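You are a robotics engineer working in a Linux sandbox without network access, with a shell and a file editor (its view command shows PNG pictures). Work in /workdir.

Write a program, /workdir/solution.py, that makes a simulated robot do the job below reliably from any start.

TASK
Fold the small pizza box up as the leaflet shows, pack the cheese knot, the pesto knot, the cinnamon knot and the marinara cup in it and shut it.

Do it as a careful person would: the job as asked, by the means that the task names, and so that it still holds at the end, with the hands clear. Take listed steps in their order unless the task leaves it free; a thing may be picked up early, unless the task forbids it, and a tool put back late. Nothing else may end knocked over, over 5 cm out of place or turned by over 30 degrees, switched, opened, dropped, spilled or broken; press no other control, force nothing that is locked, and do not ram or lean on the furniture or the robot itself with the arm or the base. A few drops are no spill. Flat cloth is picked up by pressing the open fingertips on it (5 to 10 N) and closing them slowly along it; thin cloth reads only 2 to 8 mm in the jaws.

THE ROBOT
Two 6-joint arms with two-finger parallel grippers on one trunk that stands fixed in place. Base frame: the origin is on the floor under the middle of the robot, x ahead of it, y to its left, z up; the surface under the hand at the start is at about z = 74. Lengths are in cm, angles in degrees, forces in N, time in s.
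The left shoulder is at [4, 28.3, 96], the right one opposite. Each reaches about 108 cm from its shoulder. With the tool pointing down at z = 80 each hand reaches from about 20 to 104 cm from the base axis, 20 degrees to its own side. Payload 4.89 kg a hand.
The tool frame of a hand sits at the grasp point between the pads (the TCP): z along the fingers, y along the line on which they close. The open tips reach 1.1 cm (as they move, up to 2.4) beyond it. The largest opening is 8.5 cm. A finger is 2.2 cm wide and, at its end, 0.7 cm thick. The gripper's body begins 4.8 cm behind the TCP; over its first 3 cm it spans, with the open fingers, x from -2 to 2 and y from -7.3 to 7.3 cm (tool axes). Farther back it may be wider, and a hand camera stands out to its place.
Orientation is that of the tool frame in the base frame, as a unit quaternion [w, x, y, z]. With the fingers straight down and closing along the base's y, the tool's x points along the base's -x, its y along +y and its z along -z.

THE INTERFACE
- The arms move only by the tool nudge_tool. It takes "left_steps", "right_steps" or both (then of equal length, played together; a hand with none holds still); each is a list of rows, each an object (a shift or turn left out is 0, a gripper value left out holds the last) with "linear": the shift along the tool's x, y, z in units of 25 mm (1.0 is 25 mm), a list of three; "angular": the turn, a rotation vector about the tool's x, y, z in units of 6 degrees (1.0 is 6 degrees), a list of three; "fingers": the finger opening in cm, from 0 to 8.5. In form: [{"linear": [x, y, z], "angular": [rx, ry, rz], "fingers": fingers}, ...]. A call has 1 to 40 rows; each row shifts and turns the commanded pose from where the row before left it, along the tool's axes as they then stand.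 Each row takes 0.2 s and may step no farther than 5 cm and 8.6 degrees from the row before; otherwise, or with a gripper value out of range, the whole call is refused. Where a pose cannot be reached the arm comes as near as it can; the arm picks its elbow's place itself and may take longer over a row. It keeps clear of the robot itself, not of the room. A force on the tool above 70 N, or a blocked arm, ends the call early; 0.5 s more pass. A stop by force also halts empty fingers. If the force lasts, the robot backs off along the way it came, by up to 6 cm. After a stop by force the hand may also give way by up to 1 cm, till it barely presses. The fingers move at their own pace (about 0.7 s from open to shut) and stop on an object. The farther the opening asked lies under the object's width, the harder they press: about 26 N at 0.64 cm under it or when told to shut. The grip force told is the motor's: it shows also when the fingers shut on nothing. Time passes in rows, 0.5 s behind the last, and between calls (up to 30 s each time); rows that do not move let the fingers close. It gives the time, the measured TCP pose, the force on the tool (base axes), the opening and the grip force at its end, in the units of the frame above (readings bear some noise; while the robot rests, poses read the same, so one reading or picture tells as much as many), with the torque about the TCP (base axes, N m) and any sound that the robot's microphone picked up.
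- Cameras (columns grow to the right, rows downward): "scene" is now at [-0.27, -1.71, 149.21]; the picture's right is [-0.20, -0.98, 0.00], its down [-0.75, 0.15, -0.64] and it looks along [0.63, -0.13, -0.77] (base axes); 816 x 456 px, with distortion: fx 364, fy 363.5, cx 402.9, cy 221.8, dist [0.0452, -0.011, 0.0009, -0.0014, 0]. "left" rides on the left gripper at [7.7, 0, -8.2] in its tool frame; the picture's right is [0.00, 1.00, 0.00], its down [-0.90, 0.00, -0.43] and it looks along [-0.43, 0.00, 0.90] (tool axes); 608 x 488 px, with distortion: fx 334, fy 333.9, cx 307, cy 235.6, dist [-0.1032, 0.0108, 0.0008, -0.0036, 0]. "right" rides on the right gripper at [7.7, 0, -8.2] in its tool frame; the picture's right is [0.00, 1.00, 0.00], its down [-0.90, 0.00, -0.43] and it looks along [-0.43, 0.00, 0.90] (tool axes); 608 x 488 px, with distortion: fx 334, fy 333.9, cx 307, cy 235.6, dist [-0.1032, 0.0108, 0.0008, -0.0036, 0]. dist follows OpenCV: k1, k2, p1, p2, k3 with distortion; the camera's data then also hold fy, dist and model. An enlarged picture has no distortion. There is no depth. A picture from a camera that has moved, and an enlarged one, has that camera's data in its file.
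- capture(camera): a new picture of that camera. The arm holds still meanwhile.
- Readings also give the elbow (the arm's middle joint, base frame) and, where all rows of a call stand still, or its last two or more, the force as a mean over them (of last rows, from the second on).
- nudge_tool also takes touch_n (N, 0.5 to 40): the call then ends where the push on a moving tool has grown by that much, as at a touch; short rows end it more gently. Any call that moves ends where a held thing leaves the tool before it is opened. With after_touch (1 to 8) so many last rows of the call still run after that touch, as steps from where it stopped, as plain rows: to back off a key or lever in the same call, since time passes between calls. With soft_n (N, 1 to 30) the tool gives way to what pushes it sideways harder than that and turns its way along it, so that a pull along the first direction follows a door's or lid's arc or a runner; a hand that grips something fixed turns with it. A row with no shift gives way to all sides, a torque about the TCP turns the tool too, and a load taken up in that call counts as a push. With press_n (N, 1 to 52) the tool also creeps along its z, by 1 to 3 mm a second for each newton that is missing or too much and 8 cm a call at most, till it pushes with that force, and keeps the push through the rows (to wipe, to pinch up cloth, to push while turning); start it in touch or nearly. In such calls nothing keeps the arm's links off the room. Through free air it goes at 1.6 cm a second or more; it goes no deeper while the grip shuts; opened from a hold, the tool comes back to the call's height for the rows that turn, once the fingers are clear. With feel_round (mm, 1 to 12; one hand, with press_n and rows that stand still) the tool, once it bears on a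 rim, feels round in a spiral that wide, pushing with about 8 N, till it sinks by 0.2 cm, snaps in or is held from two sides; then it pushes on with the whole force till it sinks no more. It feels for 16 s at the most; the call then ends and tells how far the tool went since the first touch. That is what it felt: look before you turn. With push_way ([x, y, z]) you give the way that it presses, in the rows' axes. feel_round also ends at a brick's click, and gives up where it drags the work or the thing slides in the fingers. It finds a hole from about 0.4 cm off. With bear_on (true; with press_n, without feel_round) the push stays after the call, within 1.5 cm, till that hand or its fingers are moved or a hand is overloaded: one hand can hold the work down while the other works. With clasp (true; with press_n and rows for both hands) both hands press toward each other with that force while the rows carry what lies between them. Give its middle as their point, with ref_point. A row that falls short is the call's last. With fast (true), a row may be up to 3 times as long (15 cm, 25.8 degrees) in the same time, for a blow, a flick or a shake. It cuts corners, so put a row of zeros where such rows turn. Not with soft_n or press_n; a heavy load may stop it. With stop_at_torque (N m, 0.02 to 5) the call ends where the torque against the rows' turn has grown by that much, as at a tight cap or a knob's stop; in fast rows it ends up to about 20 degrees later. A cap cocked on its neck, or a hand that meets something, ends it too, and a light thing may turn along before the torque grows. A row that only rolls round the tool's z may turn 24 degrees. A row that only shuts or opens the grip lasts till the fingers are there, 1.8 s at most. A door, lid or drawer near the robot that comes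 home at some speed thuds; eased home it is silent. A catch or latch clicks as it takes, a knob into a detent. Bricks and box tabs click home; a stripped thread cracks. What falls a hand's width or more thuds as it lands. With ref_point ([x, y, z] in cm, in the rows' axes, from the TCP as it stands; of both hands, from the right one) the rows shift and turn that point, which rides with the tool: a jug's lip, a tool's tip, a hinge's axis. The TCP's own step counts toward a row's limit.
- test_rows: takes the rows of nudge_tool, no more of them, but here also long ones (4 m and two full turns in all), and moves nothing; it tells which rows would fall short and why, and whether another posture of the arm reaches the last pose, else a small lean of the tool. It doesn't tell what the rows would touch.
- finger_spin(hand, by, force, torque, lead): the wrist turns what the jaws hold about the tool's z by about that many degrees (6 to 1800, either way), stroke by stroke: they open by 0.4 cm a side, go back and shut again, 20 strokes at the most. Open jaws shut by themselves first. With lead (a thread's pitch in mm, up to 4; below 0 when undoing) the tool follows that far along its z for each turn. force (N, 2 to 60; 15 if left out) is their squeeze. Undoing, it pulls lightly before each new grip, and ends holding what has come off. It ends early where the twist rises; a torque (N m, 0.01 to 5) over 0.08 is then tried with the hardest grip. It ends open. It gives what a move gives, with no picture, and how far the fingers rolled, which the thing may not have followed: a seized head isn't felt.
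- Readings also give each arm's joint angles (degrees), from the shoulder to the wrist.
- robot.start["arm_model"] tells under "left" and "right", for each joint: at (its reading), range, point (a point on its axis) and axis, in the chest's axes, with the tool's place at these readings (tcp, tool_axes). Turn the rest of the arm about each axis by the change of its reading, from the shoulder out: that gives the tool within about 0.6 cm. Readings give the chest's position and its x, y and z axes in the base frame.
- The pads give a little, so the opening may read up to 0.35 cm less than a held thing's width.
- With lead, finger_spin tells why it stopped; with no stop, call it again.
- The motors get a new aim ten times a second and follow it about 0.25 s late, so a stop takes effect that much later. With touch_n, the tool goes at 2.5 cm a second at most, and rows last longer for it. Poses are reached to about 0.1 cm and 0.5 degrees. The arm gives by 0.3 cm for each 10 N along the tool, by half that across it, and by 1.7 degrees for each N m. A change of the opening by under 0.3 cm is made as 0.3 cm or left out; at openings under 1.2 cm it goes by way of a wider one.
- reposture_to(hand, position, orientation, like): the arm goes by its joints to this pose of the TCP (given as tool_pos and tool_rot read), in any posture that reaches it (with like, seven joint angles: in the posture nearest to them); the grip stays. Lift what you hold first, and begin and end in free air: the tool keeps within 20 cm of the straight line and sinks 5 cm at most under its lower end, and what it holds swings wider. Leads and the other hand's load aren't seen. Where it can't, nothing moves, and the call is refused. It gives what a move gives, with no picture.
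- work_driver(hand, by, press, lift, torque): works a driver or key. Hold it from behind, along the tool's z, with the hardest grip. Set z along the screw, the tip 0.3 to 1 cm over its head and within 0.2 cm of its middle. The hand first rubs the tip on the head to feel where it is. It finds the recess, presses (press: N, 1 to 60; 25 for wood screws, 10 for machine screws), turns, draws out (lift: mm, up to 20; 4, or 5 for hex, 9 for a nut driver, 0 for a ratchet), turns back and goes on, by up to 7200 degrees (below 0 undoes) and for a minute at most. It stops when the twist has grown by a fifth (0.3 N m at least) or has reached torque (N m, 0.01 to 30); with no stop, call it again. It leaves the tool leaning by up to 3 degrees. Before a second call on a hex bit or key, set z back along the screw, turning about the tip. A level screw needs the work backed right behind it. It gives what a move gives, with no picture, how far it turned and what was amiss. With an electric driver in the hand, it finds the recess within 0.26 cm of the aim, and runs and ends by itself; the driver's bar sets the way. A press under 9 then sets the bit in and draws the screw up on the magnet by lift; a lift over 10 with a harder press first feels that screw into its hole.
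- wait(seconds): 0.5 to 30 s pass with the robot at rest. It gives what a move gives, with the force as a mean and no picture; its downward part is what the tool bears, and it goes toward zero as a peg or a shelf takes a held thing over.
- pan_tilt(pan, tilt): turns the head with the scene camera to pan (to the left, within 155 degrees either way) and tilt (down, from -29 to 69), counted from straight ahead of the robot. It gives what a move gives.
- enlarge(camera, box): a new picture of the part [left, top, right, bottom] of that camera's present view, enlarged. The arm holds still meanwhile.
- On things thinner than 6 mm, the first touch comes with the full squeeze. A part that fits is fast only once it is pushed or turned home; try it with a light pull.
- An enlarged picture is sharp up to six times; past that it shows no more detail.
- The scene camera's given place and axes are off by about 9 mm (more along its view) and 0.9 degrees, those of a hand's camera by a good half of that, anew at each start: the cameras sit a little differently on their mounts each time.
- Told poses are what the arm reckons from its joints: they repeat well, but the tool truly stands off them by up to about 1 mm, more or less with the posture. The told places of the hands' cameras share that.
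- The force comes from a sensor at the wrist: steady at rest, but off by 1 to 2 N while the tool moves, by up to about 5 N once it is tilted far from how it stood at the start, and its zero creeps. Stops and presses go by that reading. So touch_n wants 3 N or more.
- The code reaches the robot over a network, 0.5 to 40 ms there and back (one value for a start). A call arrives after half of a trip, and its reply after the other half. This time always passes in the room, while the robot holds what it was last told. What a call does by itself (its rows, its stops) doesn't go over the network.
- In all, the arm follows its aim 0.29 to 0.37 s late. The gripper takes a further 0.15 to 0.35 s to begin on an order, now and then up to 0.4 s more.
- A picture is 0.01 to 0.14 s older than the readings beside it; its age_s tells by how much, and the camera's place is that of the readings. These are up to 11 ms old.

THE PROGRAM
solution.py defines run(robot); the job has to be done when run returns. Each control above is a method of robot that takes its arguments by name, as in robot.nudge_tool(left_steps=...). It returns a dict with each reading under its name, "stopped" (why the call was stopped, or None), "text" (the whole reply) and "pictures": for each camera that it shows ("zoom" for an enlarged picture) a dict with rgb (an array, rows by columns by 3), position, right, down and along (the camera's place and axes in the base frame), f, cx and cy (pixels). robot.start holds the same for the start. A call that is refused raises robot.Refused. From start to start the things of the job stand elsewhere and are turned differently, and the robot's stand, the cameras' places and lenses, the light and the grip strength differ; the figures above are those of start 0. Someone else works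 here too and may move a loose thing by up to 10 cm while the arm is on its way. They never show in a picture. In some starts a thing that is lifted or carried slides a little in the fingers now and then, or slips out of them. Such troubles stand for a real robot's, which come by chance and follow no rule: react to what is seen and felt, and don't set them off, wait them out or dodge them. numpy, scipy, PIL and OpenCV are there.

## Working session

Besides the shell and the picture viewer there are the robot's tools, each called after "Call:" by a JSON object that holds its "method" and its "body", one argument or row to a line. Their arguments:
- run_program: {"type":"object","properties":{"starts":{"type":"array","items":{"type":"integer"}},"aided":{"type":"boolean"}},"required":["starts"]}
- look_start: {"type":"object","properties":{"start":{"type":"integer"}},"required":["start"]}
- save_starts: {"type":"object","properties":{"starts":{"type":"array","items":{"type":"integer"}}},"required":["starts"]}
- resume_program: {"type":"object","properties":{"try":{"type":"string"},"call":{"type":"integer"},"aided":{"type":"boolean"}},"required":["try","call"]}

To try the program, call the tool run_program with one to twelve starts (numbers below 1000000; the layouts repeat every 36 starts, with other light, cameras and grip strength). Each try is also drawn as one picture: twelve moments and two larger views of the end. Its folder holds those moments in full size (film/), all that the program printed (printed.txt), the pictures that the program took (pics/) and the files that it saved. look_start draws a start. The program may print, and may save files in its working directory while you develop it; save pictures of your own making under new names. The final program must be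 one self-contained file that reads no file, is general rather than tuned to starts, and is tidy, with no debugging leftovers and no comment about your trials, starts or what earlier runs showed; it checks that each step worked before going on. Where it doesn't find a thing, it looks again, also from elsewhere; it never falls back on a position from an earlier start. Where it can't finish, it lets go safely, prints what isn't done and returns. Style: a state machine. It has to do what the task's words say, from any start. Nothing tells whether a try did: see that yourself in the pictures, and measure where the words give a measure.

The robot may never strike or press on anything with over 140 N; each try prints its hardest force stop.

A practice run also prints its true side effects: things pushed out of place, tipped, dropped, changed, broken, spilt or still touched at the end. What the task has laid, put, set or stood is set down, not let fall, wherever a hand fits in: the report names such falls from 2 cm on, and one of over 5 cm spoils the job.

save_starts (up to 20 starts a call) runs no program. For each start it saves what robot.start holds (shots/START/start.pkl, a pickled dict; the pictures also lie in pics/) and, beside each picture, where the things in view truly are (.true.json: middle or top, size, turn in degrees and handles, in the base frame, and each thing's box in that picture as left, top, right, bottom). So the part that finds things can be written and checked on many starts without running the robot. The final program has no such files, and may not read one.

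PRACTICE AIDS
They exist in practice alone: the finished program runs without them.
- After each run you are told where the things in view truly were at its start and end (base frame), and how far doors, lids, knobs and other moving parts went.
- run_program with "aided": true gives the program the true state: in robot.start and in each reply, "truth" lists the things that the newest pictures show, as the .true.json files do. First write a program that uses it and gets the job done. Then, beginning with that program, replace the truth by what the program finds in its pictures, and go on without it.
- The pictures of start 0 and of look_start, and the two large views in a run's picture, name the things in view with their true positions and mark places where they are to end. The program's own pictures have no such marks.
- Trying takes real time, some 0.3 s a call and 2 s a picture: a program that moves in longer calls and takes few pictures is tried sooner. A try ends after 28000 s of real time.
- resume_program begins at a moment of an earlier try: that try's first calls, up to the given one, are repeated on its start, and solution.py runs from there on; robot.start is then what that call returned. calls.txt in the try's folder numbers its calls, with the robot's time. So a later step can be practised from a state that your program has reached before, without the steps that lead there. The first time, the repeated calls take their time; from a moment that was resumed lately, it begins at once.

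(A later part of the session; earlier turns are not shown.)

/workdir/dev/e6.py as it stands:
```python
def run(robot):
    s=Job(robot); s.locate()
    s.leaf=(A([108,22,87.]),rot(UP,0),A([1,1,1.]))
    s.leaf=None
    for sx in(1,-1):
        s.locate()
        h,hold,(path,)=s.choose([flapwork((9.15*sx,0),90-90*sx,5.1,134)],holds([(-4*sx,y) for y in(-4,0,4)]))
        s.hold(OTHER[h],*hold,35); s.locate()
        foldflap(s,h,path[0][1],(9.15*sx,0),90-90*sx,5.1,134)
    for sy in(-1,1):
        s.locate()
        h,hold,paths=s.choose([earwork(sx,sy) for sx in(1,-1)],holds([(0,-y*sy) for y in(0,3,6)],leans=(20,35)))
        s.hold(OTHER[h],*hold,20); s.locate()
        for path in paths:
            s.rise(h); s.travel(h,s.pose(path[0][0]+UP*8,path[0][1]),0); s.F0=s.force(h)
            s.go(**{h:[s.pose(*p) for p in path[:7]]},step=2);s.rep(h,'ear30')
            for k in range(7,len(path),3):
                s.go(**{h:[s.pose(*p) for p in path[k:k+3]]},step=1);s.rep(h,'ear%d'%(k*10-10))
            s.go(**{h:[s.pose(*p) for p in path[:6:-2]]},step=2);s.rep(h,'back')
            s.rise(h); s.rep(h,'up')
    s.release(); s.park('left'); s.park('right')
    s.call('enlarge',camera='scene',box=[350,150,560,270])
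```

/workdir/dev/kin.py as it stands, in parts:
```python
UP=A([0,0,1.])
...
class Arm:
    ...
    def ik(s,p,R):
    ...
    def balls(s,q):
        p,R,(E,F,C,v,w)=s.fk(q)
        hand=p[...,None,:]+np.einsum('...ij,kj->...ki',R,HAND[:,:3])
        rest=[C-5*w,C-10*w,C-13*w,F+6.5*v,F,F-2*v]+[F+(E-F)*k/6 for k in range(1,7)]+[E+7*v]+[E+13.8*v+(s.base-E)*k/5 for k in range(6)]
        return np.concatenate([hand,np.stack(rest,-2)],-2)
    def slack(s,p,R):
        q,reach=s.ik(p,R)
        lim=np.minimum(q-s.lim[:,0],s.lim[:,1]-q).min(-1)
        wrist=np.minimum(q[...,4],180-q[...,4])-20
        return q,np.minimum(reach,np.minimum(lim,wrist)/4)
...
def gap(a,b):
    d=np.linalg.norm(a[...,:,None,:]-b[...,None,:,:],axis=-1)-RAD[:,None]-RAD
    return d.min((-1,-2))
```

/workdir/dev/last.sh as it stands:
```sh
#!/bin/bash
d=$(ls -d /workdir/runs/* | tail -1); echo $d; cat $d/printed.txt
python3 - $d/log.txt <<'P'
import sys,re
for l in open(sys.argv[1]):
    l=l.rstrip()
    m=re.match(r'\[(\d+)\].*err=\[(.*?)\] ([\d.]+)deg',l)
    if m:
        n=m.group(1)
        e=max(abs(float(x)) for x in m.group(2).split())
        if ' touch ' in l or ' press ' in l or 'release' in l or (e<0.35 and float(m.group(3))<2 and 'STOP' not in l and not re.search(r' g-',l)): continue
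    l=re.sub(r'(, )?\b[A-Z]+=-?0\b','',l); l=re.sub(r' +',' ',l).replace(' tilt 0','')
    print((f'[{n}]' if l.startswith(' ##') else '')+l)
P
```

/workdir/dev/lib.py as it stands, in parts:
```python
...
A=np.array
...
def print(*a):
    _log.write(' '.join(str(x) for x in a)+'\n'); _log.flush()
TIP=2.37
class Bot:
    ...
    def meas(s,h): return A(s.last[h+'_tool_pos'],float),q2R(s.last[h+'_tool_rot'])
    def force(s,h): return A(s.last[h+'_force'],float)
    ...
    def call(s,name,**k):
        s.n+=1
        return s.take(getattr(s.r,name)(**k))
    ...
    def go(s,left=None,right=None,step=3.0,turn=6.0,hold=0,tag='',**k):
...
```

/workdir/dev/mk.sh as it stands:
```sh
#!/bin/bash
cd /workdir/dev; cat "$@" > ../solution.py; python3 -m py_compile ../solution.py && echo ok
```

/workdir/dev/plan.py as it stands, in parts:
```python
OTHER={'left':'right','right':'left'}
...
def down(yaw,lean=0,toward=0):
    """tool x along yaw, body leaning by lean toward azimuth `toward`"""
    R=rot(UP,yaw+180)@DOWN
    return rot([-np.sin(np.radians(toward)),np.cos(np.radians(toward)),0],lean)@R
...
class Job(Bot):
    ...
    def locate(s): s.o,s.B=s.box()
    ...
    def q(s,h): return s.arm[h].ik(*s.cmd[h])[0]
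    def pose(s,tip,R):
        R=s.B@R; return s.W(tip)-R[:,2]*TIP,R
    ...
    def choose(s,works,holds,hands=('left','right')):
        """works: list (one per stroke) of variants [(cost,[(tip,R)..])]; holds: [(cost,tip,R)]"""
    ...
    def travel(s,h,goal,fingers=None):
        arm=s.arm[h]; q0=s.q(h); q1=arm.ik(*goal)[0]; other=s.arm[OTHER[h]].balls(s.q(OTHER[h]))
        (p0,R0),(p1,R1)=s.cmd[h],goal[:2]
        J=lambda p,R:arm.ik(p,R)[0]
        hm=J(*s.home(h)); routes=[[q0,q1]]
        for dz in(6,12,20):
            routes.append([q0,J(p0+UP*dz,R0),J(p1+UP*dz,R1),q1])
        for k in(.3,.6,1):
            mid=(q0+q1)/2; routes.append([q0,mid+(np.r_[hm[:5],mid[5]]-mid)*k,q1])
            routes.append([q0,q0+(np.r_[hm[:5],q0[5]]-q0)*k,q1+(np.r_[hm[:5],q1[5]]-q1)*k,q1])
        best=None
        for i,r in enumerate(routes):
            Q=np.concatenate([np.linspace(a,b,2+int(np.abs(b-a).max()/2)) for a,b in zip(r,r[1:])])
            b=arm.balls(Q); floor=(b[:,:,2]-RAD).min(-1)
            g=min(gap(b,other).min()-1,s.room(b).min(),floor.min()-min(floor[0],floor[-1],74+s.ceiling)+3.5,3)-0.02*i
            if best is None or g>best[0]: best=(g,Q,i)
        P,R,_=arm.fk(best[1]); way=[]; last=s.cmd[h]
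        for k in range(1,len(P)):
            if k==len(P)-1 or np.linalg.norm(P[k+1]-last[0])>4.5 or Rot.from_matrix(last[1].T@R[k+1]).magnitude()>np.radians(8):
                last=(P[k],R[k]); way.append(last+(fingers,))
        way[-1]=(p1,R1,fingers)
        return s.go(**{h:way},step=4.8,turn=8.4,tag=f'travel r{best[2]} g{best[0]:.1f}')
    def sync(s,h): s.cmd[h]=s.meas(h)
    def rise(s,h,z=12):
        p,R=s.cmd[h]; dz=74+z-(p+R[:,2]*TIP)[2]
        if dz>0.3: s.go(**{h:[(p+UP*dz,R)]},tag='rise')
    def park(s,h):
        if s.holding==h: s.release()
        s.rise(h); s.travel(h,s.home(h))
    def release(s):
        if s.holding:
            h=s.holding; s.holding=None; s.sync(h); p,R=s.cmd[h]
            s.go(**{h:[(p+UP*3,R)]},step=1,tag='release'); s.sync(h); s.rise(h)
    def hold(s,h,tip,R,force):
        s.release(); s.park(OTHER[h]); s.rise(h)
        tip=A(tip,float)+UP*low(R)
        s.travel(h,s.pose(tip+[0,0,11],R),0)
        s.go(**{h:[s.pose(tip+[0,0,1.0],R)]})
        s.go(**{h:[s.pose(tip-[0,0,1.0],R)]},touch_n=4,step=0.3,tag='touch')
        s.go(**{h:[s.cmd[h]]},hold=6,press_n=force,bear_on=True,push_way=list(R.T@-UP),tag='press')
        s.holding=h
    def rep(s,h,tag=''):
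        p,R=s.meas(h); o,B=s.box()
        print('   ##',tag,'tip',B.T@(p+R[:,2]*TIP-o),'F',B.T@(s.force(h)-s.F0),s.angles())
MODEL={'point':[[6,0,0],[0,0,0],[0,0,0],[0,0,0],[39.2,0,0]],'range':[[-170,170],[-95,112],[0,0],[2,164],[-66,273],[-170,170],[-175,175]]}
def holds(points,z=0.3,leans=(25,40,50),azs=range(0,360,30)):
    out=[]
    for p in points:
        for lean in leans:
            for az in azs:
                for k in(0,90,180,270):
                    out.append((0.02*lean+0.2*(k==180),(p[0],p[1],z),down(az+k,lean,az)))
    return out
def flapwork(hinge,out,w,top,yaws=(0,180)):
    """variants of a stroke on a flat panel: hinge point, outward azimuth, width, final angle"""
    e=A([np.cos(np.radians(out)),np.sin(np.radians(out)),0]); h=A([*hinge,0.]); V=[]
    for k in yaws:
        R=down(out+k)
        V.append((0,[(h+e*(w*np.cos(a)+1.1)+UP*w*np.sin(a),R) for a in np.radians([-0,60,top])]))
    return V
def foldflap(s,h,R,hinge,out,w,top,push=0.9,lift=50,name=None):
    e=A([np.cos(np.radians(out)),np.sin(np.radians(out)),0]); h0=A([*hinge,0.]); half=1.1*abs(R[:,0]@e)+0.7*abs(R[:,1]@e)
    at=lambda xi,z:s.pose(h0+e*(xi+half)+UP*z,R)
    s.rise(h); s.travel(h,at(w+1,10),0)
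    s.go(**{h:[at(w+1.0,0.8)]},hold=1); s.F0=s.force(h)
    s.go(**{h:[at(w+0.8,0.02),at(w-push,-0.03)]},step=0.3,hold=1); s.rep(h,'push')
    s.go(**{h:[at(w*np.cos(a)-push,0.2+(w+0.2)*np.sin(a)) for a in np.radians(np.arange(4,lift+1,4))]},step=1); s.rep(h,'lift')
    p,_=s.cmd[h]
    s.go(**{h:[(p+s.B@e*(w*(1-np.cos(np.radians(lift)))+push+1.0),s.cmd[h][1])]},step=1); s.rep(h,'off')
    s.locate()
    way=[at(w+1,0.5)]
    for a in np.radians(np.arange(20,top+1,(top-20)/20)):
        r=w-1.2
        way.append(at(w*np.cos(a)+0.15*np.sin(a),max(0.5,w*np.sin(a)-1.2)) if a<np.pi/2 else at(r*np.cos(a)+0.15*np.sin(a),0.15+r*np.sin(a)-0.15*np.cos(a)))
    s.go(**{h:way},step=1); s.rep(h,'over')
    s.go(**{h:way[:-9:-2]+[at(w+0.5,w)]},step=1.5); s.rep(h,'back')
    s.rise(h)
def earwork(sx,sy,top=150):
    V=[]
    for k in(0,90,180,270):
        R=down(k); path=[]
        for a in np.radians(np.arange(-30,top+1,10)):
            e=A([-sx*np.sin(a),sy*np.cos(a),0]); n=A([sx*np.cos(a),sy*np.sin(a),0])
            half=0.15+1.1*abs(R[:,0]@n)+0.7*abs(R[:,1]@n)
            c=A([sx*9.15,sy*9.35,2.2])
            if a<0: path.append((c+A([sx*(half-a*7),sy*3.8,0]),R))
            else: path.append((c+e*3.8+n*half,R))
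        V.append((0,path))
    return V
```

```bash
cd /workdir; ls runs/013_start13; cat runs/013_start13/calls.txt | cut -c1-100 | tail -90; dev/last.sh | tail -70; ls pics
```

```text
calls.txt
film
film.png
log.txt
pics
printed.txt
solution.py
1 3.0 s nudge_tool
2 7.1 s nudge_tool
3 8.5 s nudge_tool
4 10.4 s nudge_tool
5 12.4 s nudge_tool
6 15.9 s nudge_tool
7 17.6 s nudge_tool
8 20.2 s nudge_tool
9 23.2 s nudge_tool
10 24.6 s nudge_tool
11 30.5 s nudge_tool
12 32.9 s nudge_tool
13 34.1 s nudge_tool
14 35.9 s nudge_tool
15 37.3 s nudge_tool
16 40.8 s nudge_tool
17 42.2 s nudge_tool
18 44.5 s nudge_tool
19 46.3 s nudge_tool
20 48.4 s nudge_tool
21 53.8 s nudge_tool
22 56.3 s nudge_tool
23 58.9 s nudge_tool
24 62.0 s nudge_tool
25 63.4 s nudge_tool
26 69.2 s nudge_tool
27 71.7 s nudge_tool
28 72.9 s nudge_tool
29 75.3 s nudge_tool
30 76.7 s nudge_tool
31 82.9 s nudge_tool
32 86.3 s nudge_tool
33 87.8 s nudge_tool
34 89.5 s nudge_tool
35 91.5 s nudge_tool
36 95.2 s nudge_tool
37 97.9 s nudge_tool
38 99.1 s nudge_tool
39 100.3 s nudge_tool
40 101.6 s nudge_tool
41 102.8 s nudge_tool
42 105.5 s nudge_tool
43 106.9 s nudge_tool
44 108.8 s nudge_tool
45 111.4 s nudge_tool
46 112.7 s nudge_tool
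47 113.9 s nudge_tool
48 115.1 s nudge_tool
49 116.5 s nudge_tool
50 118.3 s nudge_tool
51 119.8 s nudge_tool
52 122.2 s nudge_tool
53 123.7 s nudge_tool
54 127.5 s nudge_tool
55 129.0 s nudge_tool
56 130.4 s nudge_tool
57 131.4 s nudge_tool
58 133.5 s nudge_tool
59 137.3 s nudge_tool
60 140.0 s nudge_tool
61 141.2 s nudge_tool
62 142.4 s nudge_tool
63 143.8 s nudge_tool
64 145.9 s nudge_tool
65 147.8 s nudge_tool
66 149.2 s nudge_tool
67 151.1 s nudge_tool
68 153.7 s nudge_tool
69 154.9 s nudge_tool
70 156.2 s nudge_tool
71 157.4 s nudge_tool
72 158.6 s nudge_tool
73 160.4 s nudge_tool
74 161.9 s nudge_tool
75 163.3 s nudge_tool
76 164.7 s nudge_tool
77 168.3 s nudge_tool
78 173.1 s nudge_tool
79 173.1 s enlarge
/workdir/runs/013_start13
choose 3.6698307565284214 right hold (-4, -4, 0.3) z [ 0.37 0.21 -0.91] x [ 0.5 -0.87 -0. ] work [(array([ 0., 0., -1.]), array([ 1., -0., 0.]))]
[8] t=20.2 right p=[58.48 -7.72 76.39] err=[-0.38 -0.15 0.05] 1.0deg F=[-11.9 -7.2 2. ] op=0.0 gf=12.3
[8] ## push tip [15.41 -0.04 0.02] F [13.57 3.27 1.8 ] box [73.1, -3.0, 74.1] -162.0 | 
[9] ## lift tip [13.22 -0.05 4.16] F [ 0.38 -0.12 -0.2 ] box [73.1, -3.0, 74.1] -162.0 | , RS=6
[10] ## off tip [16.95 -0.04 4.19] F [-0.38 -0.19 -0.2 ] box [73.1, -3.0, 74.1] -162.0 | , RS=6
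[11] ## over tip [ 7.8 -0.08 3.12] F [ 0.25 -0.19 -0.2 ] box [73.3, -3.0, 74.1] -162.0 | , RS=6
[12] ## back tip [15.97 -0.11 5.17] F [-0.47 -0.16 -0.1 ] box [73.3, -3.0, 74.1] -162.0 | , RS=6
choose -0.20764330287120458 left hold (4, -4, 0.3) z [-0.42 0. -0.91] x [ 0.91 -0. -0.42] work [(array([ 0., 0., -1.]), array([-1., 0., 0.]))]
[23] t=58.9 left p=[87.47 1.89 76.4 ] err=[0.73 0.42 0.06] 1.2deg F=[22.8 5.8 2. ] op=0.0 gf=13.1
[23] ## push tip [-15.32 -0.17 0.03] F [-23.67 2.22 1.1 ] box [73.0, -3.0, 74.1] -162.0 | , RS=6
[24] ## lift tip [-13.08 -0.16 4.29] F [-9.81 0.56 4.9 ] box [73.0, -3.0, 74.1] -162.0 | , LS=56, RS=6
[25] ## off tip [-16.43 -0.05 3.87] F [ 0.25 0.44 -0.6 ] box [73.0, -3.0, 74.1] -162.0 | , LS=25, RS=6
[26] ## over tip [-7.75 -0.13 2.96] F [-5.16 0.62 0.7 ] box [73.0, -3.0, 74.1] -162.0 | , LS=134, RS=6
[27] ## back tip [-15.81 -0.09 4.95] F [ 0.35 -0.22 -0.9 ] box [73.0, -3.0, 74.1] -162.0 | , LS=67, RS=6
[28] t=72.9 rise left p=[87.92 2.04 86.92] err=[-0.15 0.14 -1.45] 0.3deg F=[-0.1 0.5 0. ] op=0.0 gf=17.3
 ['left hand out of reach, approached as far as the arm can: row 3 (row 3: joint 3 at its end (1 is at the shoulder); short by 1.2 cm and 0.0 degrees)']
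choose 4.6 left hold (0, 6, 0.3) z [-0. -0.34 -0.94] x [ 0. 0.94 -0.34] work [(array([ 0., 0., -1.]), array([ 1., -0., 0.])), (array([ 0., 0., -1.]), array([ 1., -0., 0.]))]
[31] t=82.9 travel r0 g3.0 left p=[ 44.94 34.28 106.64] err=[-0.06 0.28 -1.36] 0.4deg F=[0.2 0.6 0.7] op=0.0 gf=17.8
[36] t=95.2 travel r0 g3.0 left p=[55.15 5.35 85.33] err=[-0.22 0.25 -1.24] 0.4deg F=[-0.6 0.5 0.5] op=0.0 gf=17.9
[37] t=97.9 left p=[60.56 7.24 77.25] err=[-0.22 0.16 -1.32] 0.3deg F=[-0.5 0.4 0.2] op=0.0 gf=17.4
[37] ## ear30 tip [ 8.77 -13.61 0.88] F [-0.06 0.13 -0.3 ] box [73.1, -3.0, 74.1] -162.0 | , LS=67, RS=6
[38] t=99.1 left p=[62.75 6.94 77.3 ] err=[-0.23 0.18 -1.27] 0.3deg F=[-0.7 0.5 0. ] op=0.0 gf=18.0
[38] ## ear60 tip [ 6.78 -12.64 0.93] F [ 0.1 -0.03 -0.5 ] box [73.1, -3.0, 74.1] -162.0 | , LS=67, RS=6
[39] t=100.3 left p=[64.6 5.25 77.3 ] err=[-0.16 0.2 -1.27] 0.3deg F=[-0.1 0.9 0.5] op=0.0 gf=18.4
[39] ## ear90 tip [ 5.55 -10.46 0.93] F [-0.6 -0.23 0. ] box [73.1, -3.0, 74.1] -162.0 | , LS=67, RS=6
[40] t=101.6 left p=[65.23 3.74 77.29] err=[-0.17 0.19 -1.28] 0.3deg F=[ 0.2 -0.1 0.4] op=0.0 gf=17.9
[40] ## ear120 tip [ 5.41 -8.83 0.92] F [-0.58 0.82 -0.1 ] box [73.1, -3.0, 74.1] -162.0 | , LS=67, RS=6
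[41] t=102.8 left p=[64.97 1.73 77.33] err=[-0.23 0.13 -1.24] 0.3deg F=[ 0.3 1. -0.1] op=0.0 gf=17.7
[41] ## ear150 tip [ 6.28 -7. 0.96] F [-1.01 -0.2 -0.6 ] box [73.1, -3.0, 74.1] -162.0 | , LS=67, RS=6
[42] t=105.5 left p=[62.02 7.13 77.26] err=[-0.22 0.1 -1.31] 0.3deg F=[0.2 0.1 0.1] op=0.0 gf=17.8
[42] ## back tip [ 7.41 -13.05 0.89] F [-0.64 0.63 -0.4 ] box [73.1, -3.0, 74.1] -162.0 | , LS=67, RS=6
[43] t=106.9 rise left p=[62.07 7.17 87.05] err=[-0.17 0.14 -1.32] 0.4deg F=[ 0.3 -0.1 -0.6] op=0.0 gf=18.1
[43] ## up tip [ 7.35 -13.07 10.68] F [-0.67 0.85 -1.1 ] box [73.1, -3.0, 74.1] -162.0 | , LS=67, RS=6
[44] t=108.8 travel r0 g3.0 left p=[82.36 14.08 85.18] err=[-0.15 0.16 -1.39] 0.5deg F=[0. 0. 0.1] op=0.0 gf=17.3
[45] t=111.4 left p=[76.88 12.38 77.47] err=[-0.08 0.04 -1.1 ] 0.4deg F=[2.5 0. 5.9] op=0.0 gf=17.9
[45] ## ear30 tip [ -8.35 -13.44 1.1 ] F [-2.38 0.77 5.8 ] box [73.1, -3.0, 74.1] -162.0 | , LFE=28, LS=93, RS=6
[46] t=112.7 left p=[75.37 11.2 77.48] err=[ 0. 0.41 -1.09] 0.5deg F=[3.7 9.6 5.9] op=0.0 gf=17.9
[46] ## ear60 tip [ -7.31 -12.86 1.11] F [-6.76 -7.76 5.8 ] box [72.9, -3.4, 74.2] -160.0 | , LFE=50, LS=93, RS=6
[47] t=113.9 left p=[74.81 8.75 77.49] err=[-0.13 0.4 -1.08] 0.5deg F=[ 0.8 10.3 5.8] op=0.0 gf=17.8
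[47] ## ear90 tip [ -6.13 -10.64 1.12] F [-4.44 -9.33 5.7 ] box [72.9, -3.4, 74.1] -159.0 | , LFE=94, LS=92, RS=6
[48] t=115.1 left p=[75.06 6.98 77.46] err=[-0.24 0.21 -1.11] 0.5deg F=[-1.5 6.1 6.4] op=0.0 gf=17.7
[48] ## ear120 tip [-5.73 -8.9 1.09] F [-0.79 -6.23 6.3 ] box [72.9, -3.4, 74.1] -159.0 | , LFE=126, LS=92, RS=6
[49] t=116.5 left p=[76.33 5.4 77.14] err=[-0.27 0.1 -1.43] 0.3deg F=[-0.9 0.9 0.1] op=0.0 gf=18.2
[49] ## ear150 tip [-6.34 -6.98 0.77] F [ 0.52 -1.16 0. ] box [72.9, -3.4, 74.1] -159.0 | , LFE=147, LS=67, RS=6
[50] t=118.3 left p=[75.58 11.57 77.23] err=[-0.23 0.13 -1.34] 0.4deg F=[-0.7 0.4 0.1] op=0.0 gf=17.8
[50] ## back tip [ -7.85 -13. 0.86] F [ 0.51 -0.62 0. ] box [72.9, -3.4, 74.1] -159.0 | , LFE=90, LS=64, RS=6
[51] t=119.8 rise left p=[75.61 11.56 86.98] err=[-0.2 0.12 -1.39] 0.4deg F=[0.3 0.2 0.2] op=0.0 gf=18.4
[51] ## up tip [ -7.88 -12.98 10.61] F [-0.35 -0.08 0.1 ] box [72.9, -3.4, 74.1] -159.0 | , LFE=76, LS=64, RS=6
choose 0.33040176201590155 right hold (0, 0, 0.3) z [ 0. 0.34 -0.94] x [ 1. -0. -0.] work [(array([ 0., 0., -1.]), array([0., 1., 0.])), (array([ 0., 0., -1.]), array([0., 1., 0.]))]
[55] t=129.0 travel r0 g3.0 left p=[72.42 -2.51 86.49] err=[-0.19 0.13 -1.28] 0.4deg F=[-0.1 1. -0.2] op=0.0 gf=17.9
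[56] t=130.4 left p=[72.35 -2.54 76.62] err=[-0.26 0.1 -1.15] 0.4deg F=[-1.6 1.1 5.3] op=0.0 gf=18.4
[60] ## ear30 tip [ 8.51 13.29 2.15] F [0.07 0.19 0.1 ] box [72.9, -3.3, 74.1] -159.0 | , LFE=76, LS=64, RS=6
[61] ## ear60 tip [ 6.71 12.48 2.15] F [ 0.17 0.15 -0.1 ] box [72.9, -3.3, 74.1] -159.0 | , LFE=76, LS=64, RS=6
[62] ## ear90 tip [ 5.48 10.62 2.1 ] F [0.22 0.02 0.2 ] box [72.9, -3.3, 74.1] -159.0 | , LFE=76, LS=64, RS=6
[63] ## ear120 tip [5.27 8.71 2.14] F [-0.32 0.55 -0.2 ] box [72.9, -3.3, 74.1] -159.0 | , LFE=76, LS=64, RS=6
[64] ## ear150 tip [6.2 6.73 2.09] F [0.09 0.5 0.2 ] box [72.9, -3.3, 74.1] -159.0 | , LFE=76, LS=64, RS=6
[65] ## back tip [ 7.26 12.91 2.09] F [-0.28 0.11 -0.4 ] box [72.9, -3.3, 74.1] -159.0 | , LFE=76, LS=64, RS=6
[66] ## up tip [ 7.16 12.94 11.88] F [ 0.1 0.82 -0.2 ] box [72.9, -3.3, 74.1] -159.0 | , LFE=76, LS=64, RS=6
[67] t=151.1 travel r0 g3.0 right p=[ 90.67 -10.35 86.21] err=[-0.13 0.17 -0.36] 0.6deg F=[ 0.1 -0.1 -0.1] op=0.0 gf=17.8
[68] ## ear30 tip [-8.34 13.19 1.98] F [-1.85 0.49 -0.4 ] box [72.9, -3.3, 74.1] -159.0 | , LBE=34, LFE=76, LS=91, RS=6
[69] ## ear60 tip [-6.51 12.48 1.99] F [-1.21 0.47 0.5 ] box [72.9, -3.3, 74.1] -159.0 | , LBE=60, LFE=76, LS=89, RS=6
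[70] ## ear90 tip [-5.29 10.55 2. ] F [-0.79 0.73 0.2 ] box [72.9, -3.3, 74.1] -159.0 | , LBE=91, LFE=76, LS=81, RS=6
[71] ## ear120 tip [-5.05 8.65 1.99] F [-0.5 0.94 0.1 ] box [72.9, -3.3, 74.1] -159.0 | , LBE=116, LFE=76, LS=72, RS=6
[72] ## ear150 tip [-5.99 6.63 1.94] F [ 0.19 -0.07 0.3 ] box [72.9, -3.3, 74.1] -159.0 | , LBE=143, LFE=76, LS=66, RS=6
[73] ## back tip [-7.02 12.84 1.96] F [-0.39 -0.17 -0.2 ] box [72.9, -3.3, 74.1] -159.0 | , LBE=72, LFE=76, LS=66, RS=6
[74] ## up tip [-7.04 12.79 11.78] F [-0.35 -0.08 -0.5 ] box [73.0, -3.3, 74.1] -159.0 | , LBE=72, LFE=76, LS=66, RS=6
leaf.png
m0.png
m1.png
m2.png
rect.png
tv0.png
tv1.png
```

View /workdir/pics/leaf.png

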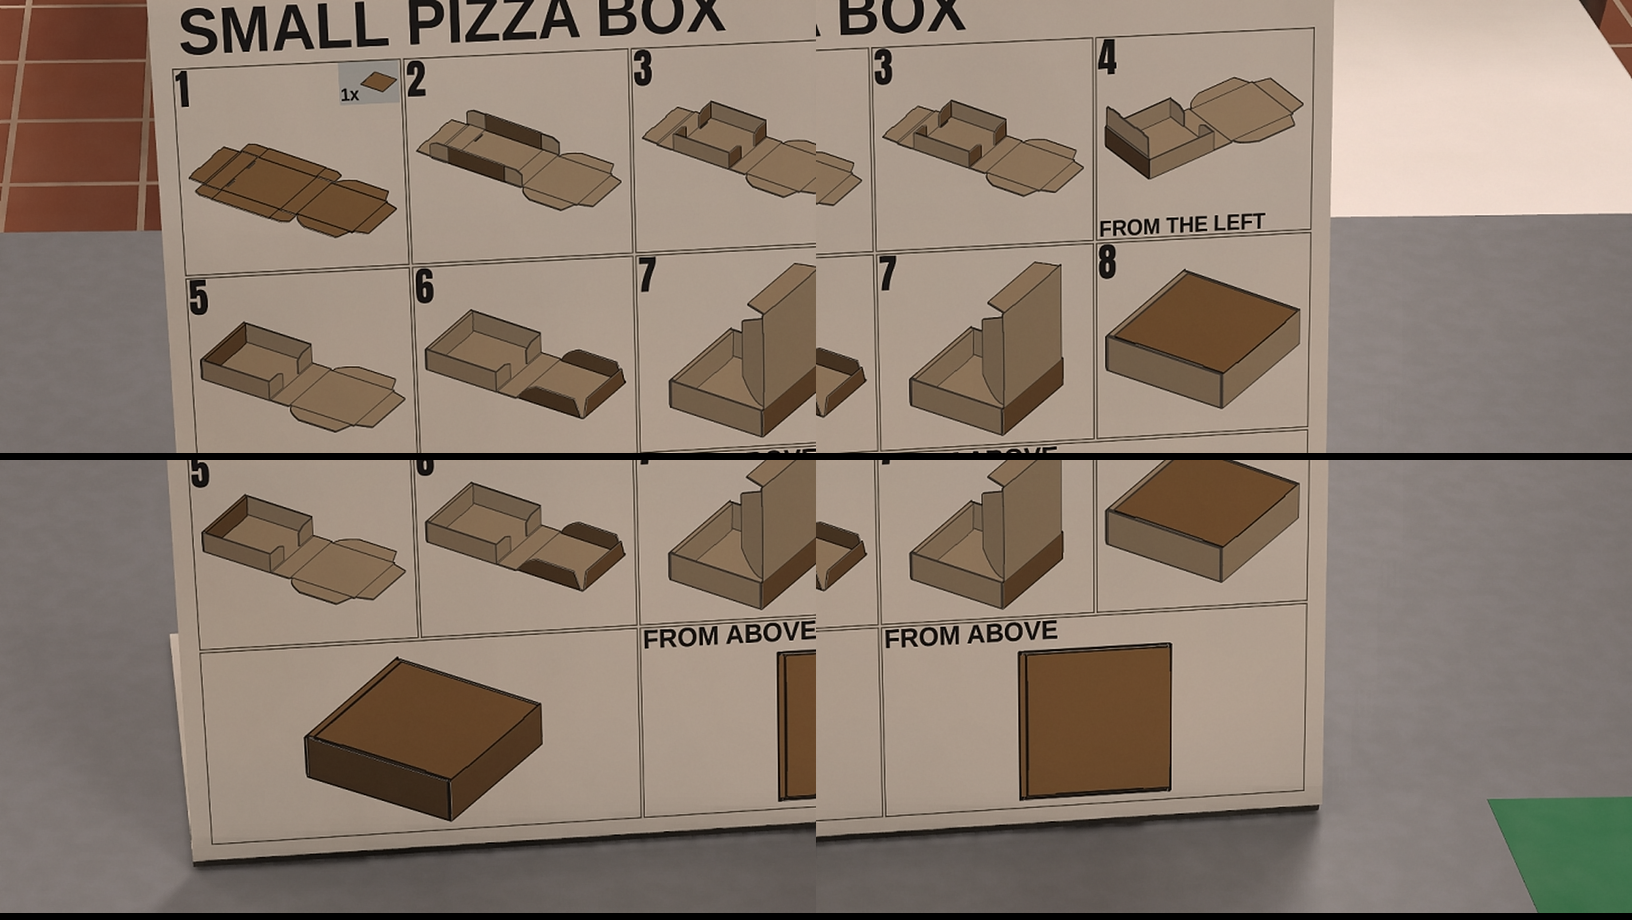

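View /workdir/pics/tv0.png

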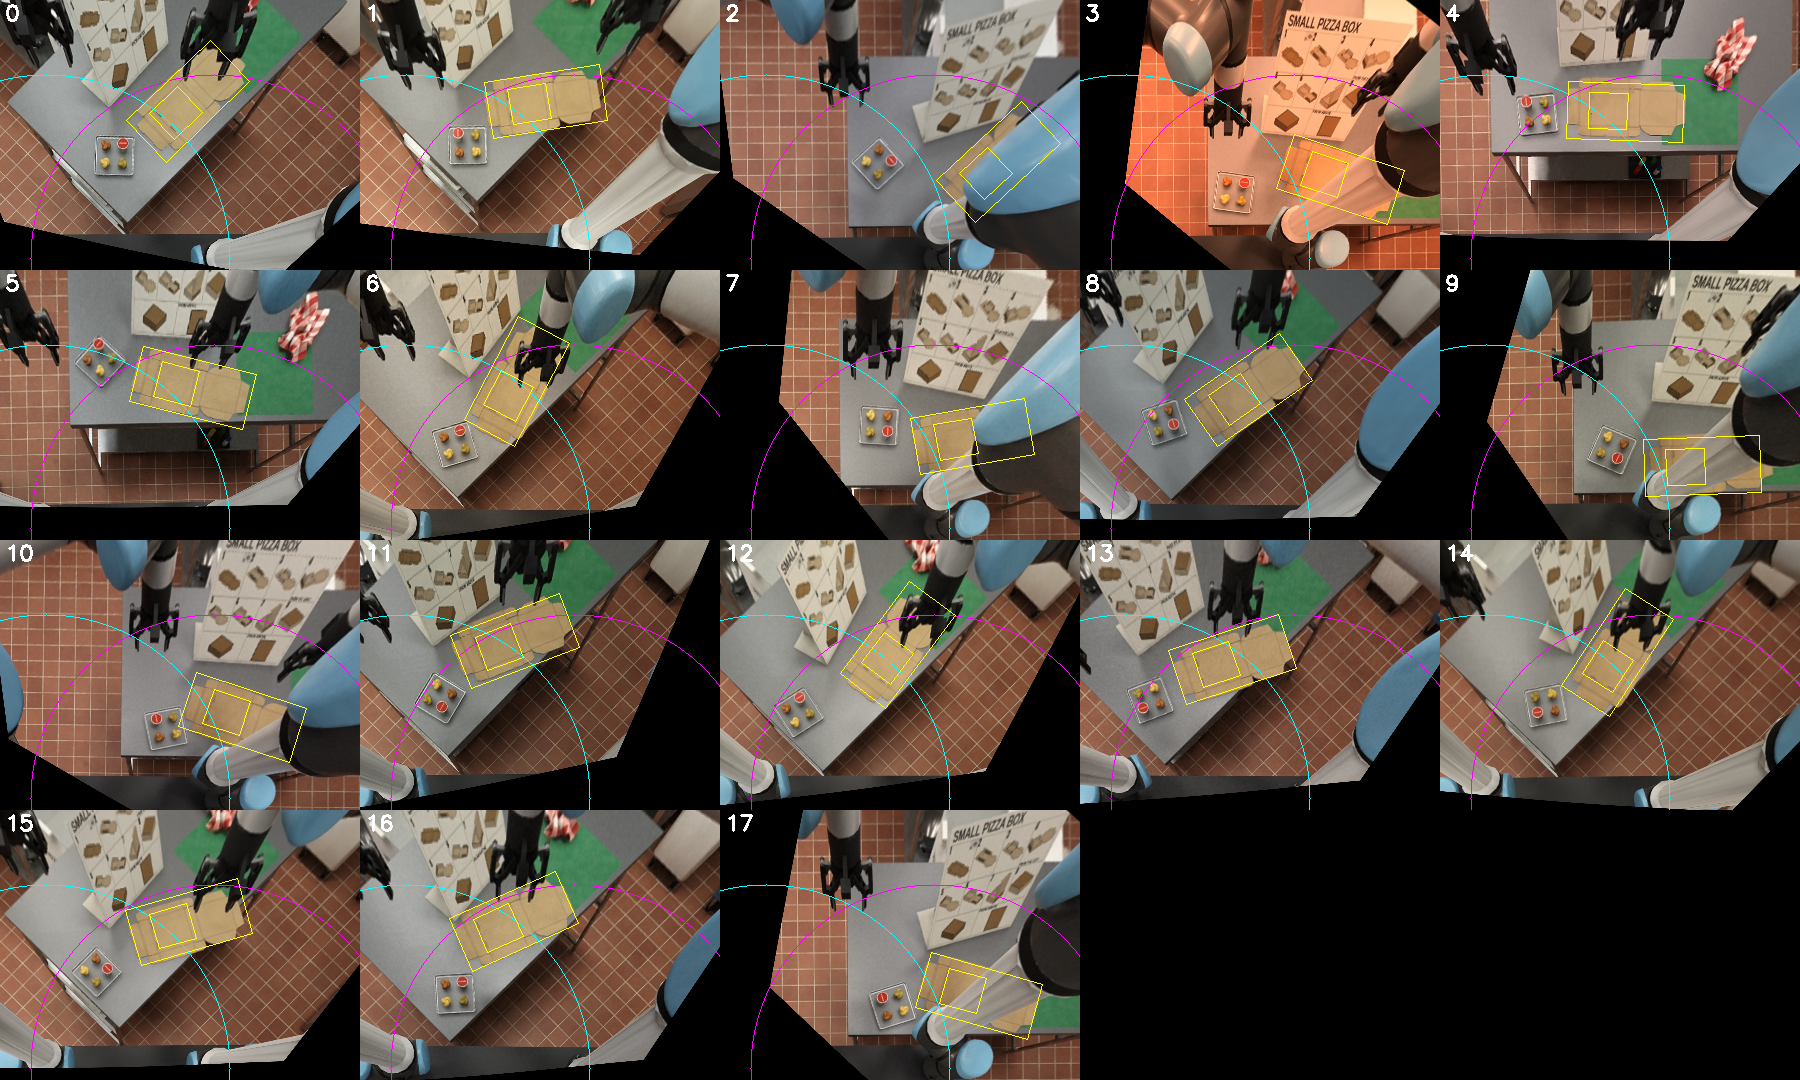

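```bash
cd /workdir/dev; python3 - <<'P'
s=open('plan.py').read()
i=s.index('def foldflap'); j=s.index('def earwork')
s=s[:i]+'''def foldflap(s,h,R,hinge,out,w,top,force=20,lift=48,over=True,again=0):
    e=A([np.cos(np.radians(out)),np.sin(np.radians(out)),0]); h0=A([*hinge,0.]); half=1.1*abs(R[:,0]@e)+0.7*abs(R[:,1]@e)
    at=lambda xi,z:s.pose(h0+e*(xi+half)+UP*z,R)
    s.rise(h); s.travel(h,at(w+1,10),0)
    s.sync(h); s.go(**{h:[at(w+1.0,0.8)]},hold=2); s.F0=s.force(h); s.sync(h)
    s.go(**{h:[at(w+1.0,-0.6)]},step=0.2,touch_n=3,tag='touch'); s.rep(h,'table')
    p,Rm=s.cmd[h]; Rw=at(0,0)[1]; E=s.B@e
    s.go(**{h:[(p+UP*0.12,Rm),(p+UP*0.12-E*0.7,Rm)]},step=0.4,hold=1); s.rep(h,'near')
    way=list(Rm.T@-E)
    s.go(**{h:[s.cmd[h]]},hold=5,press_n=force,push_way=way,tag='press'); s.rep(h,'push')
    p,Rm=s.cmd[h]
    s.go(**{h:[(p+E*w*(np.cos(a)-1)+UP*(w+0.3)*np.sin(a),Rm) for a in np.radians(np.arange(4,lift+1,4))]},step=1,press_n=force,push_way=way,tag='press'); s.rep(h,'lift')
    p,_=s.cmd[h]
    s.go(**{h:[(p+E*(w*(1-np.cos(np.radians(lift)))+2.0),s.cmd[h][1])]},step=1,hold=1); s.rep(h,'off')
    s.locate(); s.sync(h)
    if not over: return
    way=[at(w+1,0.5)]
    for a in np.radians(np.linspace(20,top,21)):
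        r=w-1.2
        way.append(at(w*np.cos(a)+0.15*np.sin(a),max(0.5,w*np.sin(a)-1.2)) if a<np.pi/2 else at(r*np.cos(a)+0.15*np.sin(a),0.15+r*np.sin(a)-0.15*np.cos(a)))
    s.go(**{h:way},step=1); s.rep(h,'over')
    for k in range(again):
        s.go(**{h:way[:-13:-2]},step=1.5); s.rep(h,'back')
        s.go(**{h:way[-12:]},step=1,hold=25); s.rep(h,'over')
    s.go(**{h:way[:-11:-2]+[at(w+0.5,w)]},step=1.5); s.rep(h,'back')
    s.rise(h)
'''+s[j:]
s=s.replace("""        arm=s.arm[h]; q0=s.q(h);""","""        s.sync(h); arm=s.arm[h]; q0=s.q(h);""")
s=s.replace("""        if dz>0.3: s.go(""","""        while dz>0.3 and s.arm[h].slack(p+UP*dz,R)[1]<0.3: dz-=0.5
        if dz>0.3: s.go(""")
s=s.replace("""        s.go(**{h:[s.pose(tip+[0,0,1.0],R)]})""","""        s.sync(h); s.go(**{h:[s.pose(tip+[0,0,1.0],R)]})""")
s+='''
def drag(s,h,tip,R,shift):
    s.hold(h,tip,R,6); s.holding=None; p,Rm=s.cmd[h]
    s.go(**{h:[(p+A(shift),Rm)]},step=1.5,press_n=6,push_way=list(Rm.T@-UP),tag='press'); s.F0=0; s.rep(h,'drag')
    s.holding=h; s.release(); s.locate()
def sides(s):
    for sx in(1,-1):
        s.locate()
        h,hold,(path,)=s.choose([flapwork((9.15*sx,0),90-90*sx,5.1,134)],holds([(-4*sx,y) for y in(-4,0,4)]))
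        s.hold(OTHER[h],*hold,35); s.locate()
        foldflap(s,h,path[0][1],(9.15*sx,0),90-90*sx,5.1,136,again=int(sx==1))
def ears(s):
    for sy in(1,-1):
        s.locate()
        h,hold,paths=s.choose([earwork(sx,sy) for sx in(1,-1)],holds([(0,-y*sy) for y in(0,3,6)],leans=(20,35)))
        s.hold(OTHER[h],*hold,20); s.locate()
        for path in paths:
            s.rise(h); s.travel(h,s.pose(path[0][0]+UP*8,path[0][1]),0); s.F0=s.force(h); s.sync(h)
            s.go(**{h:[s.pose(*p) for p in path]},step=2);s.rep(h,'ear')
            s.go(**{h:[s.pose(*p) for p in path[:6:-2]]},step=2)
            s.rise(h); s.rep(h,'up')
'''
open('plan.py','w').write(s)
open('e7.py','w').write('''
def run(robot):
    s=Job(robot); s.locate(); t0=time.time()
    drag(s,'right',(0,0,.3),s.B.T@down(0),[-5,0,0])
    sides(s); ears(s)
    s.release(); s.park('left'); s.park('right')
    s.call('enlarge',camera='scene',box=[300,150,560,290]); print('wall',time.time()-t0)
''')
P
./mk.sh lib.py kin.py plan.py e7.py
```

```text
ok
```

Call:
{"method": "run_program", "body": {
  "starts": [13],
  "aided": true
}}

```text
start 13: the program ran to its end; ended at 197 s after 77 calls; force stops 0; side effects: none; picture: runs/014_start13/film.png
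truly, at the start (base frame, cm): small pizza box middle [72.6, -3.1, 74.1], turned -162.0 degrees; cheese knot middle [60.9, 28.3, 75.7], turned 111.0 degrees; small pizza box inside top [72.7, -3.3, 74.3], turned -162.0 degrees; pesto knot middle [57.9, 36.1, 75.7], turned 161.0 degrees; cinnamon knot middle [53.1, 25.3, 75.7], turned -149.0 degrees; marinara cup middle [50.0, 33.1, 75.7], turned 111.0 degrees; small pizza box right side middle [61.5, -6.7, 74.1], turned to 0.0 degrees (shut 90.0, open 0.0); order tray middle [55.5, 30.7, 74.6], turned 111.0 degrees; small pizza box right front ear middle [57.8, 5.0, 74.1], turned to -0.0 degrees (shut 90.0, open 0.0); small pizza box right back ear middle [65.2, -18.3, 74.1], turned to 0.0 degrees (shut 90.0, open 0.0); small pizza box front wall middle [68.9, 8.5, 74.1], turned to -0.0 degrees (shut 90.0, open 0.0); small pizza box wall top middle [68.1, 11.3, 74.1], turned to -0.0 degrees (shut 90.0, open 0.0); small pizza box back wall middle [76.3, -14.8, 74.1], turned to -0.0 degrees (shut 90.0, open 0.0); small pizza box inner wall middle [67.2, 14.0, 74.1], turned to 0.0 degrees (shut 90.0, open 0.0); small pizza box right lid wing middle [69.8, -29.5, 74.1], turned to 0.0 degrees (shut 90.0, open 0.0); small pizza box left side middle [83.8, 0.4, 74.1], turned to -0.0 degrees (shut 90.0, open 0.0)
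truly, at the end (base frame, cm): small pizza box middle [69.8, -3.0, 74.2], turned -160.0 degrees; cheese knot middle [60.9, 28.3, 75.7], turned 111.0 degrees; small pizza box inside top [69.9, -3.1, 74.3], turned -160.0 degrees; pesto knot middle [57.9, 36.1, 75.7], turned 161.0 degrees; cinnamon knot middle [53.1, 25.3, 75.7], turned -149.0 degrees; marinara cup middle [50.0, 33.1, 75.7], turned 111.0 degrees; order tray middle [55.5, 30.7, 74.6], turned 111.0 degrees; small pizza box right lid wing middle [68.2, -29.5, 74.1], turned to -0.0 degrees (shut 90.0, open 0.0); small pizza box right back ear middle [66.6, -15.1, 77.3], turned to 71.6 degrees (shut 90.0, open 0.0); small pizza box inner wall middle [63.6, 13.9, 74.2], turned to -0.0 degrees (shut 90.0, open 0.0); small pizza box right side middle [60.6, -6.4, 76.6], turned to 74.9 degrees (shut 90.0, open 0.0)
truly, parts that move: small pizza box right side turns from 90 (shut) to 0 (open) degrees: 0 at the start, 0 to 133.6 on the way, 74.9 at the end; small pizza box right front ear turns from 90 (shut) to 0 (open) degrees: -0 at the start, -0 to 142.3 on the way, 72.4 at the end; small pizza box right back ear turns from 90 (shut) to 0 (open) degrees: 0 at the start, 0 to 140.4 on the way, 71.6 at the end; small pizza box front wall turns from 90 (shut) to 0 (open) degrees: -0 at the start, -0 to -0 on the way, 0 at the end; small pizza box wall top turns from 90 (shut) to 0 (open) degrees: -0 at the start, -0 to -0 on the way, -0 at the end; small pizza box back wall turns from 90 (shut) to 0 (open) degrees: -0 at the start, -0 to -0 on the way, -0 at the end; small pizza box inner wall turns from 90 (shut) to 0 (open) degrees: 0 at the start, 0 to 0 on the way, -0 at the end; small pizza box right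 lid wing turns from 90 (shut) to 0 (open) degrees: 0 at the start, 0 to 0 on the way, -0 at the end
```

```bash
/workdir/dev/last.sh
```

```text
/workdir/runs/014_start13
[6] ## drag tip [ 1.47 -0.53 0.34] F [-2.48 0.8 5. ] box [69.3, -3.1, 74.1] -160.0 | 
choose 3.669830756528407 right hold (-4, -4, 0.3) z [ 0.37 0.21 -0.91] x [ 0.5 -0.87 -0. ] work [(array([ 0., 0., -1.]), array([ 1., -0., 0.]))]
[16] ## table tip [16.32 -0.01 0. ] F [ 1.23 -0.13 1.6 ] box [69.3, -3.1, 74.1] -160.0 | 
[17] ## near tip [15.64 0.03 0.18] F [ 0.09 -0.03 -0.7 ] box [69.3, -3.1, 74.1] -160.0 | 
[18] ## push tip [15.34 0.16 0.05] F [18. 2.39 3.4 ] box [69.7, -2.9, 74.1] -160.0 | 
[19] ## lift tip [13.14 0.05 4.2 ] F [ 0.64 0.3 -0.4 ] box [69.8, -2.9, 74.1] -160.0 | , RS=16
[20] ## off tip [16.81 0.01 4.16] F [-0.12 0.26 -0.5 ] box [69.8, -2.9, 74.1] -160.0 | , RS=16
[21] ## over tip [7.81 0.02 3.05] F [4.62 1.3 1.1 ] box [69.9, -2.9, 74.1] -160.0 | , RS=134
[22] ## back tip [11.6 0.03 3.85] F [ 0.59 -0.43 -0.7 ] box [69.9, -2.9, 74.1] -160.0 | , RS=77
[23] ## over tip [ 7.77 -0. 3.07] F [4.02 0.24 0.4 ] box [69.9, -2.9, 74.1] -160.0 | , RS=134
[24] ## back tip [15.95 -0. 5.21] F [-0.37 0.45 -0.9 ] box [69.9, -2.9, 74.1] -160.0 | , RS=78
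choose 3.2499858699039663 left hold (4, -4, 0.3) z [-0.42 0. -0.91] x [ 0. 1. -0.] work [(array([ 0., 0., -1.]), array([-1., 0., 0.]))]
[35] ## table tip [-16.41 0. 0. ] F [0.09 0.82 0.5 ] box [69.6, -3.0, 74.1] -160.0 | , RS=60
[36] ## near tip [-15.68 -0.01 0.11] F [ 0.05 0.73 -0.1 ] box [69.6, -3.0, 74.1] -160.0 | , RS=60
[37] ## push tip [-15.34 -0.02 0.34] F [-19.38 4.07 0.3 ] box [69.6, -3.0, 74.1] -160.0 | , LS=2, RS=60
[38] ## lift tip [-10.36 0.01 4.19] F [-0.2 0.61 0.3 ] box [69.6, -3.0, 74.1] -160.0 | , LS=6, RS=60
[39] ## off tip [-14.05 0.02 4.16] F [ 0.72 0.8 -0.2 ] box [69.6, -3.0, 74.1] -160.0 | , LS=6, RS=60
[40] ## over tip [-7.46 -0.04 2.98] F [0.25 0.97 0.1 ] box [69.7, -3.0, 74.1] -160.0 | , LS=6, RS=60
[41] ## back tip [-15.76 -0.09 5.1 ] F [0.62 0.84 0. ] box [69.7, -3.0, 74.1] -160.0 | , LS=6, RS=60
choose 3.386094713211668 right hold (0, -6, 0.3) z [ 0.17 0.3 -0.94] x [-0.47 -0.81 -0.34] work [(array([ 0., 0., -1.]), array([ 1., -0., 0.])), (array([ 0., 0., -1.]), array([0., 1., 0.]))]
[51] ## ear tip [5.88 6.87 2.31] F [0. 1.17 0.6 ] box [69.7, -3.0, 74.1] -160.0 | , LS=6, RBE=140, RS=76
[53] ## up tip [ 7.05 12.88 12.03] F [0.16 0.15 0.3 ] box [69.7, -3.0, 74.1] -160.0 | , LS=6, RBE=72, RS=75
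[55] ## ear tip [-6.1 6.7 2.23] F [ 0.09 -0.03 0.1 ] box [69.7, -3.0, 74.1] -160.0 | , LS=6, RBE=72, RS=75
[57] ## up tip [-7.18 12.92 12.05] F [0.22 0.03 0.2 ] box [69.7, -3.0, 74.1] -160.0 | , LS=6, RBE=72, RS=75
choose 4.6 left hold (0, 6, 0.3) z [-0. -0.34 -0.94] x [ 0. 0.94 -0.34] work [(array([ 0., 0., -1.]), array([ 1., -0., 0.])), (array([ 0., 0., -1.]), array([ 1., -0., 0.]))]
[66] ## ear tip [ 6. -6.86 2.23] F [-0.92 -1.37 -0.3 ] box [69.8, -3.0, 74.1] -160.0 | , LS=6, RBE=72, RFE=142, RS=76
[68] ## up tip [ 7.13 -12.91 11.94] F [-0.22 -0.03 -1.1 ] box [69.8, -3.0, 74.1] -160.0 | , LS=6, RBE=72, RFE=72, RS=75
[70] ## ear tip [-5.94 -6.77 2.2 ] F [-0.22 -0.03 0.2 ] box [69.8, -3.0, 74.1] -160.0 | , LS=6, RBE=72, RFE=72, RS=75
[72] ## up tip [ -7.02 -12.9 12. ] F [-0.63 0.02 -1. ] box [69.8, -3.0, 74.1] -160.0 | , LS=6, RBE=72, RS=75
wall 285.8499665260315
```

```bash
cd /workdir/dev; python3 - <<'P'
s=open('plan.py').read()
i=s.index('def foldflap'); j=s.index('def earwork')
s=s[:i]+'''def foldflap(s,h,R,hinge,out,w,top,force=22,lift=36,over=True,push=1.1):
    e=A([np.cos(np.radians(out)),np.sin(np.radians(out)),0]); h0=A([*hinge,0.]); half=1.1*abs(R[:,0]@e)+0.7*abs(R[:,1]@e)
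    dz=0
    at=lambda xi,z:s.pose(h0+e*(xi+half)+UP*(z+dz),R)
    s.rise(h); s.travel(h,at(w+1,8),0)
    s.sync(h); s.go(**{h:[at(w+0.8,0.5)]},hold=2); s.F0=s.force(h); s.sync(h)
    s.go(**{h:[at(w+0.8,-0.3)]},step=0.4,hold=1); s.rep(h,'table')
    p,Rm=s.meas(h); dz=(p+Rm[:,2]*TIP)[2]-74; E=s.B@e
    for k in range(3):
        s.go(**{h:[at(w+0.4,0.0)]*(k==0)+[at(w-push,0.0)]},step=0.4,hold=2); s.rep(h,'push')
        N=(s.force(h)-s.F0)@E
        if N>force-3: break
        push+=(force-N)/22
    s.go(**{h:[at(w*np.cos(a)-push,0.15+(w+0.2)*np.sin(a)) for a in np.radians(np.arange(3,lift+1,3))]},step=1); s.rep(h,'lift')
    s.go(**{h:[at(w+0.6,w*np.sin(np.radians(lift))),at(w+0.6,0.15)]},step=1.5,hold=0); s.rep(h,'off')
    if not over: return
    s.locate(); way=[at(w-0.6,0.1)]
    for a in np.radians(np.linspace(10,top,22)):
        r=w-1.2; k=max(0,1-a/1.0)
        way.append(at(w*np.cos(a)+0.15*np.sin(a)-0.8*k,max(0.1,w*np.sin(a)-1.2+0.6*k)) if a<np.pi/2 else at(r*np.cos(a)+0.15*np.sin(a),0.15+r*np.sin(a)-0.15*np.cos(a)))
    s.go(**{h:way},step=1); s.rep(h,'over')
    s.go(**{h:way[:-11:-2]+[at(w*0.6,w)]},step=1.5); s.rep(h,'back')
    s.rise(h)
'''+s[j:]
s=s.replace("holds([(-4*sx,y) for y in(-4,0,4)]))","holds([(-2*sx,y) for y in(-4,0,4)],leans=(20,30),spin=(180,)))").replace(",again=int(sx==1)","").replace("*hold,35)","*hold,45)")
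s=s.replace("leans=(20,35))","leans=(20,30),spin=(180,))")
s=s.replace("azs=range(0,360,30)):","azs=range(0,360,30),spin=(0,90,180,270)):").replace("for k in(0,90,180,270):\n                    out.append((0.02*lean+0.2*(k==180)","for k in spin:\n                    out.append((0.02*lean")
s=s.replace("s.release(); s.park(OTHER[h]); s.rise(h)","s.release(); s.rise(OTHER[h]); s.rise(h)\n        if gap(s.arm[h].balls(s.arm[h].ik(*s.pose(A(tip)+[0,0,5],R))[0]),s.arm[OTHER[h]].balls(s.q(OTHER[h])))<6: s.park(OTHER[h])")
s=s.replace("s.hold(h,tip,R,6); s.holding=None","s.hold(h,tip,R,8); s.holding=None").replace("press_n=6,","press_n=8,")
open('plan.py','w').write(s)
P
./mk.sh lib.py kin.py plan.py e7.py
```

```text
ok
```

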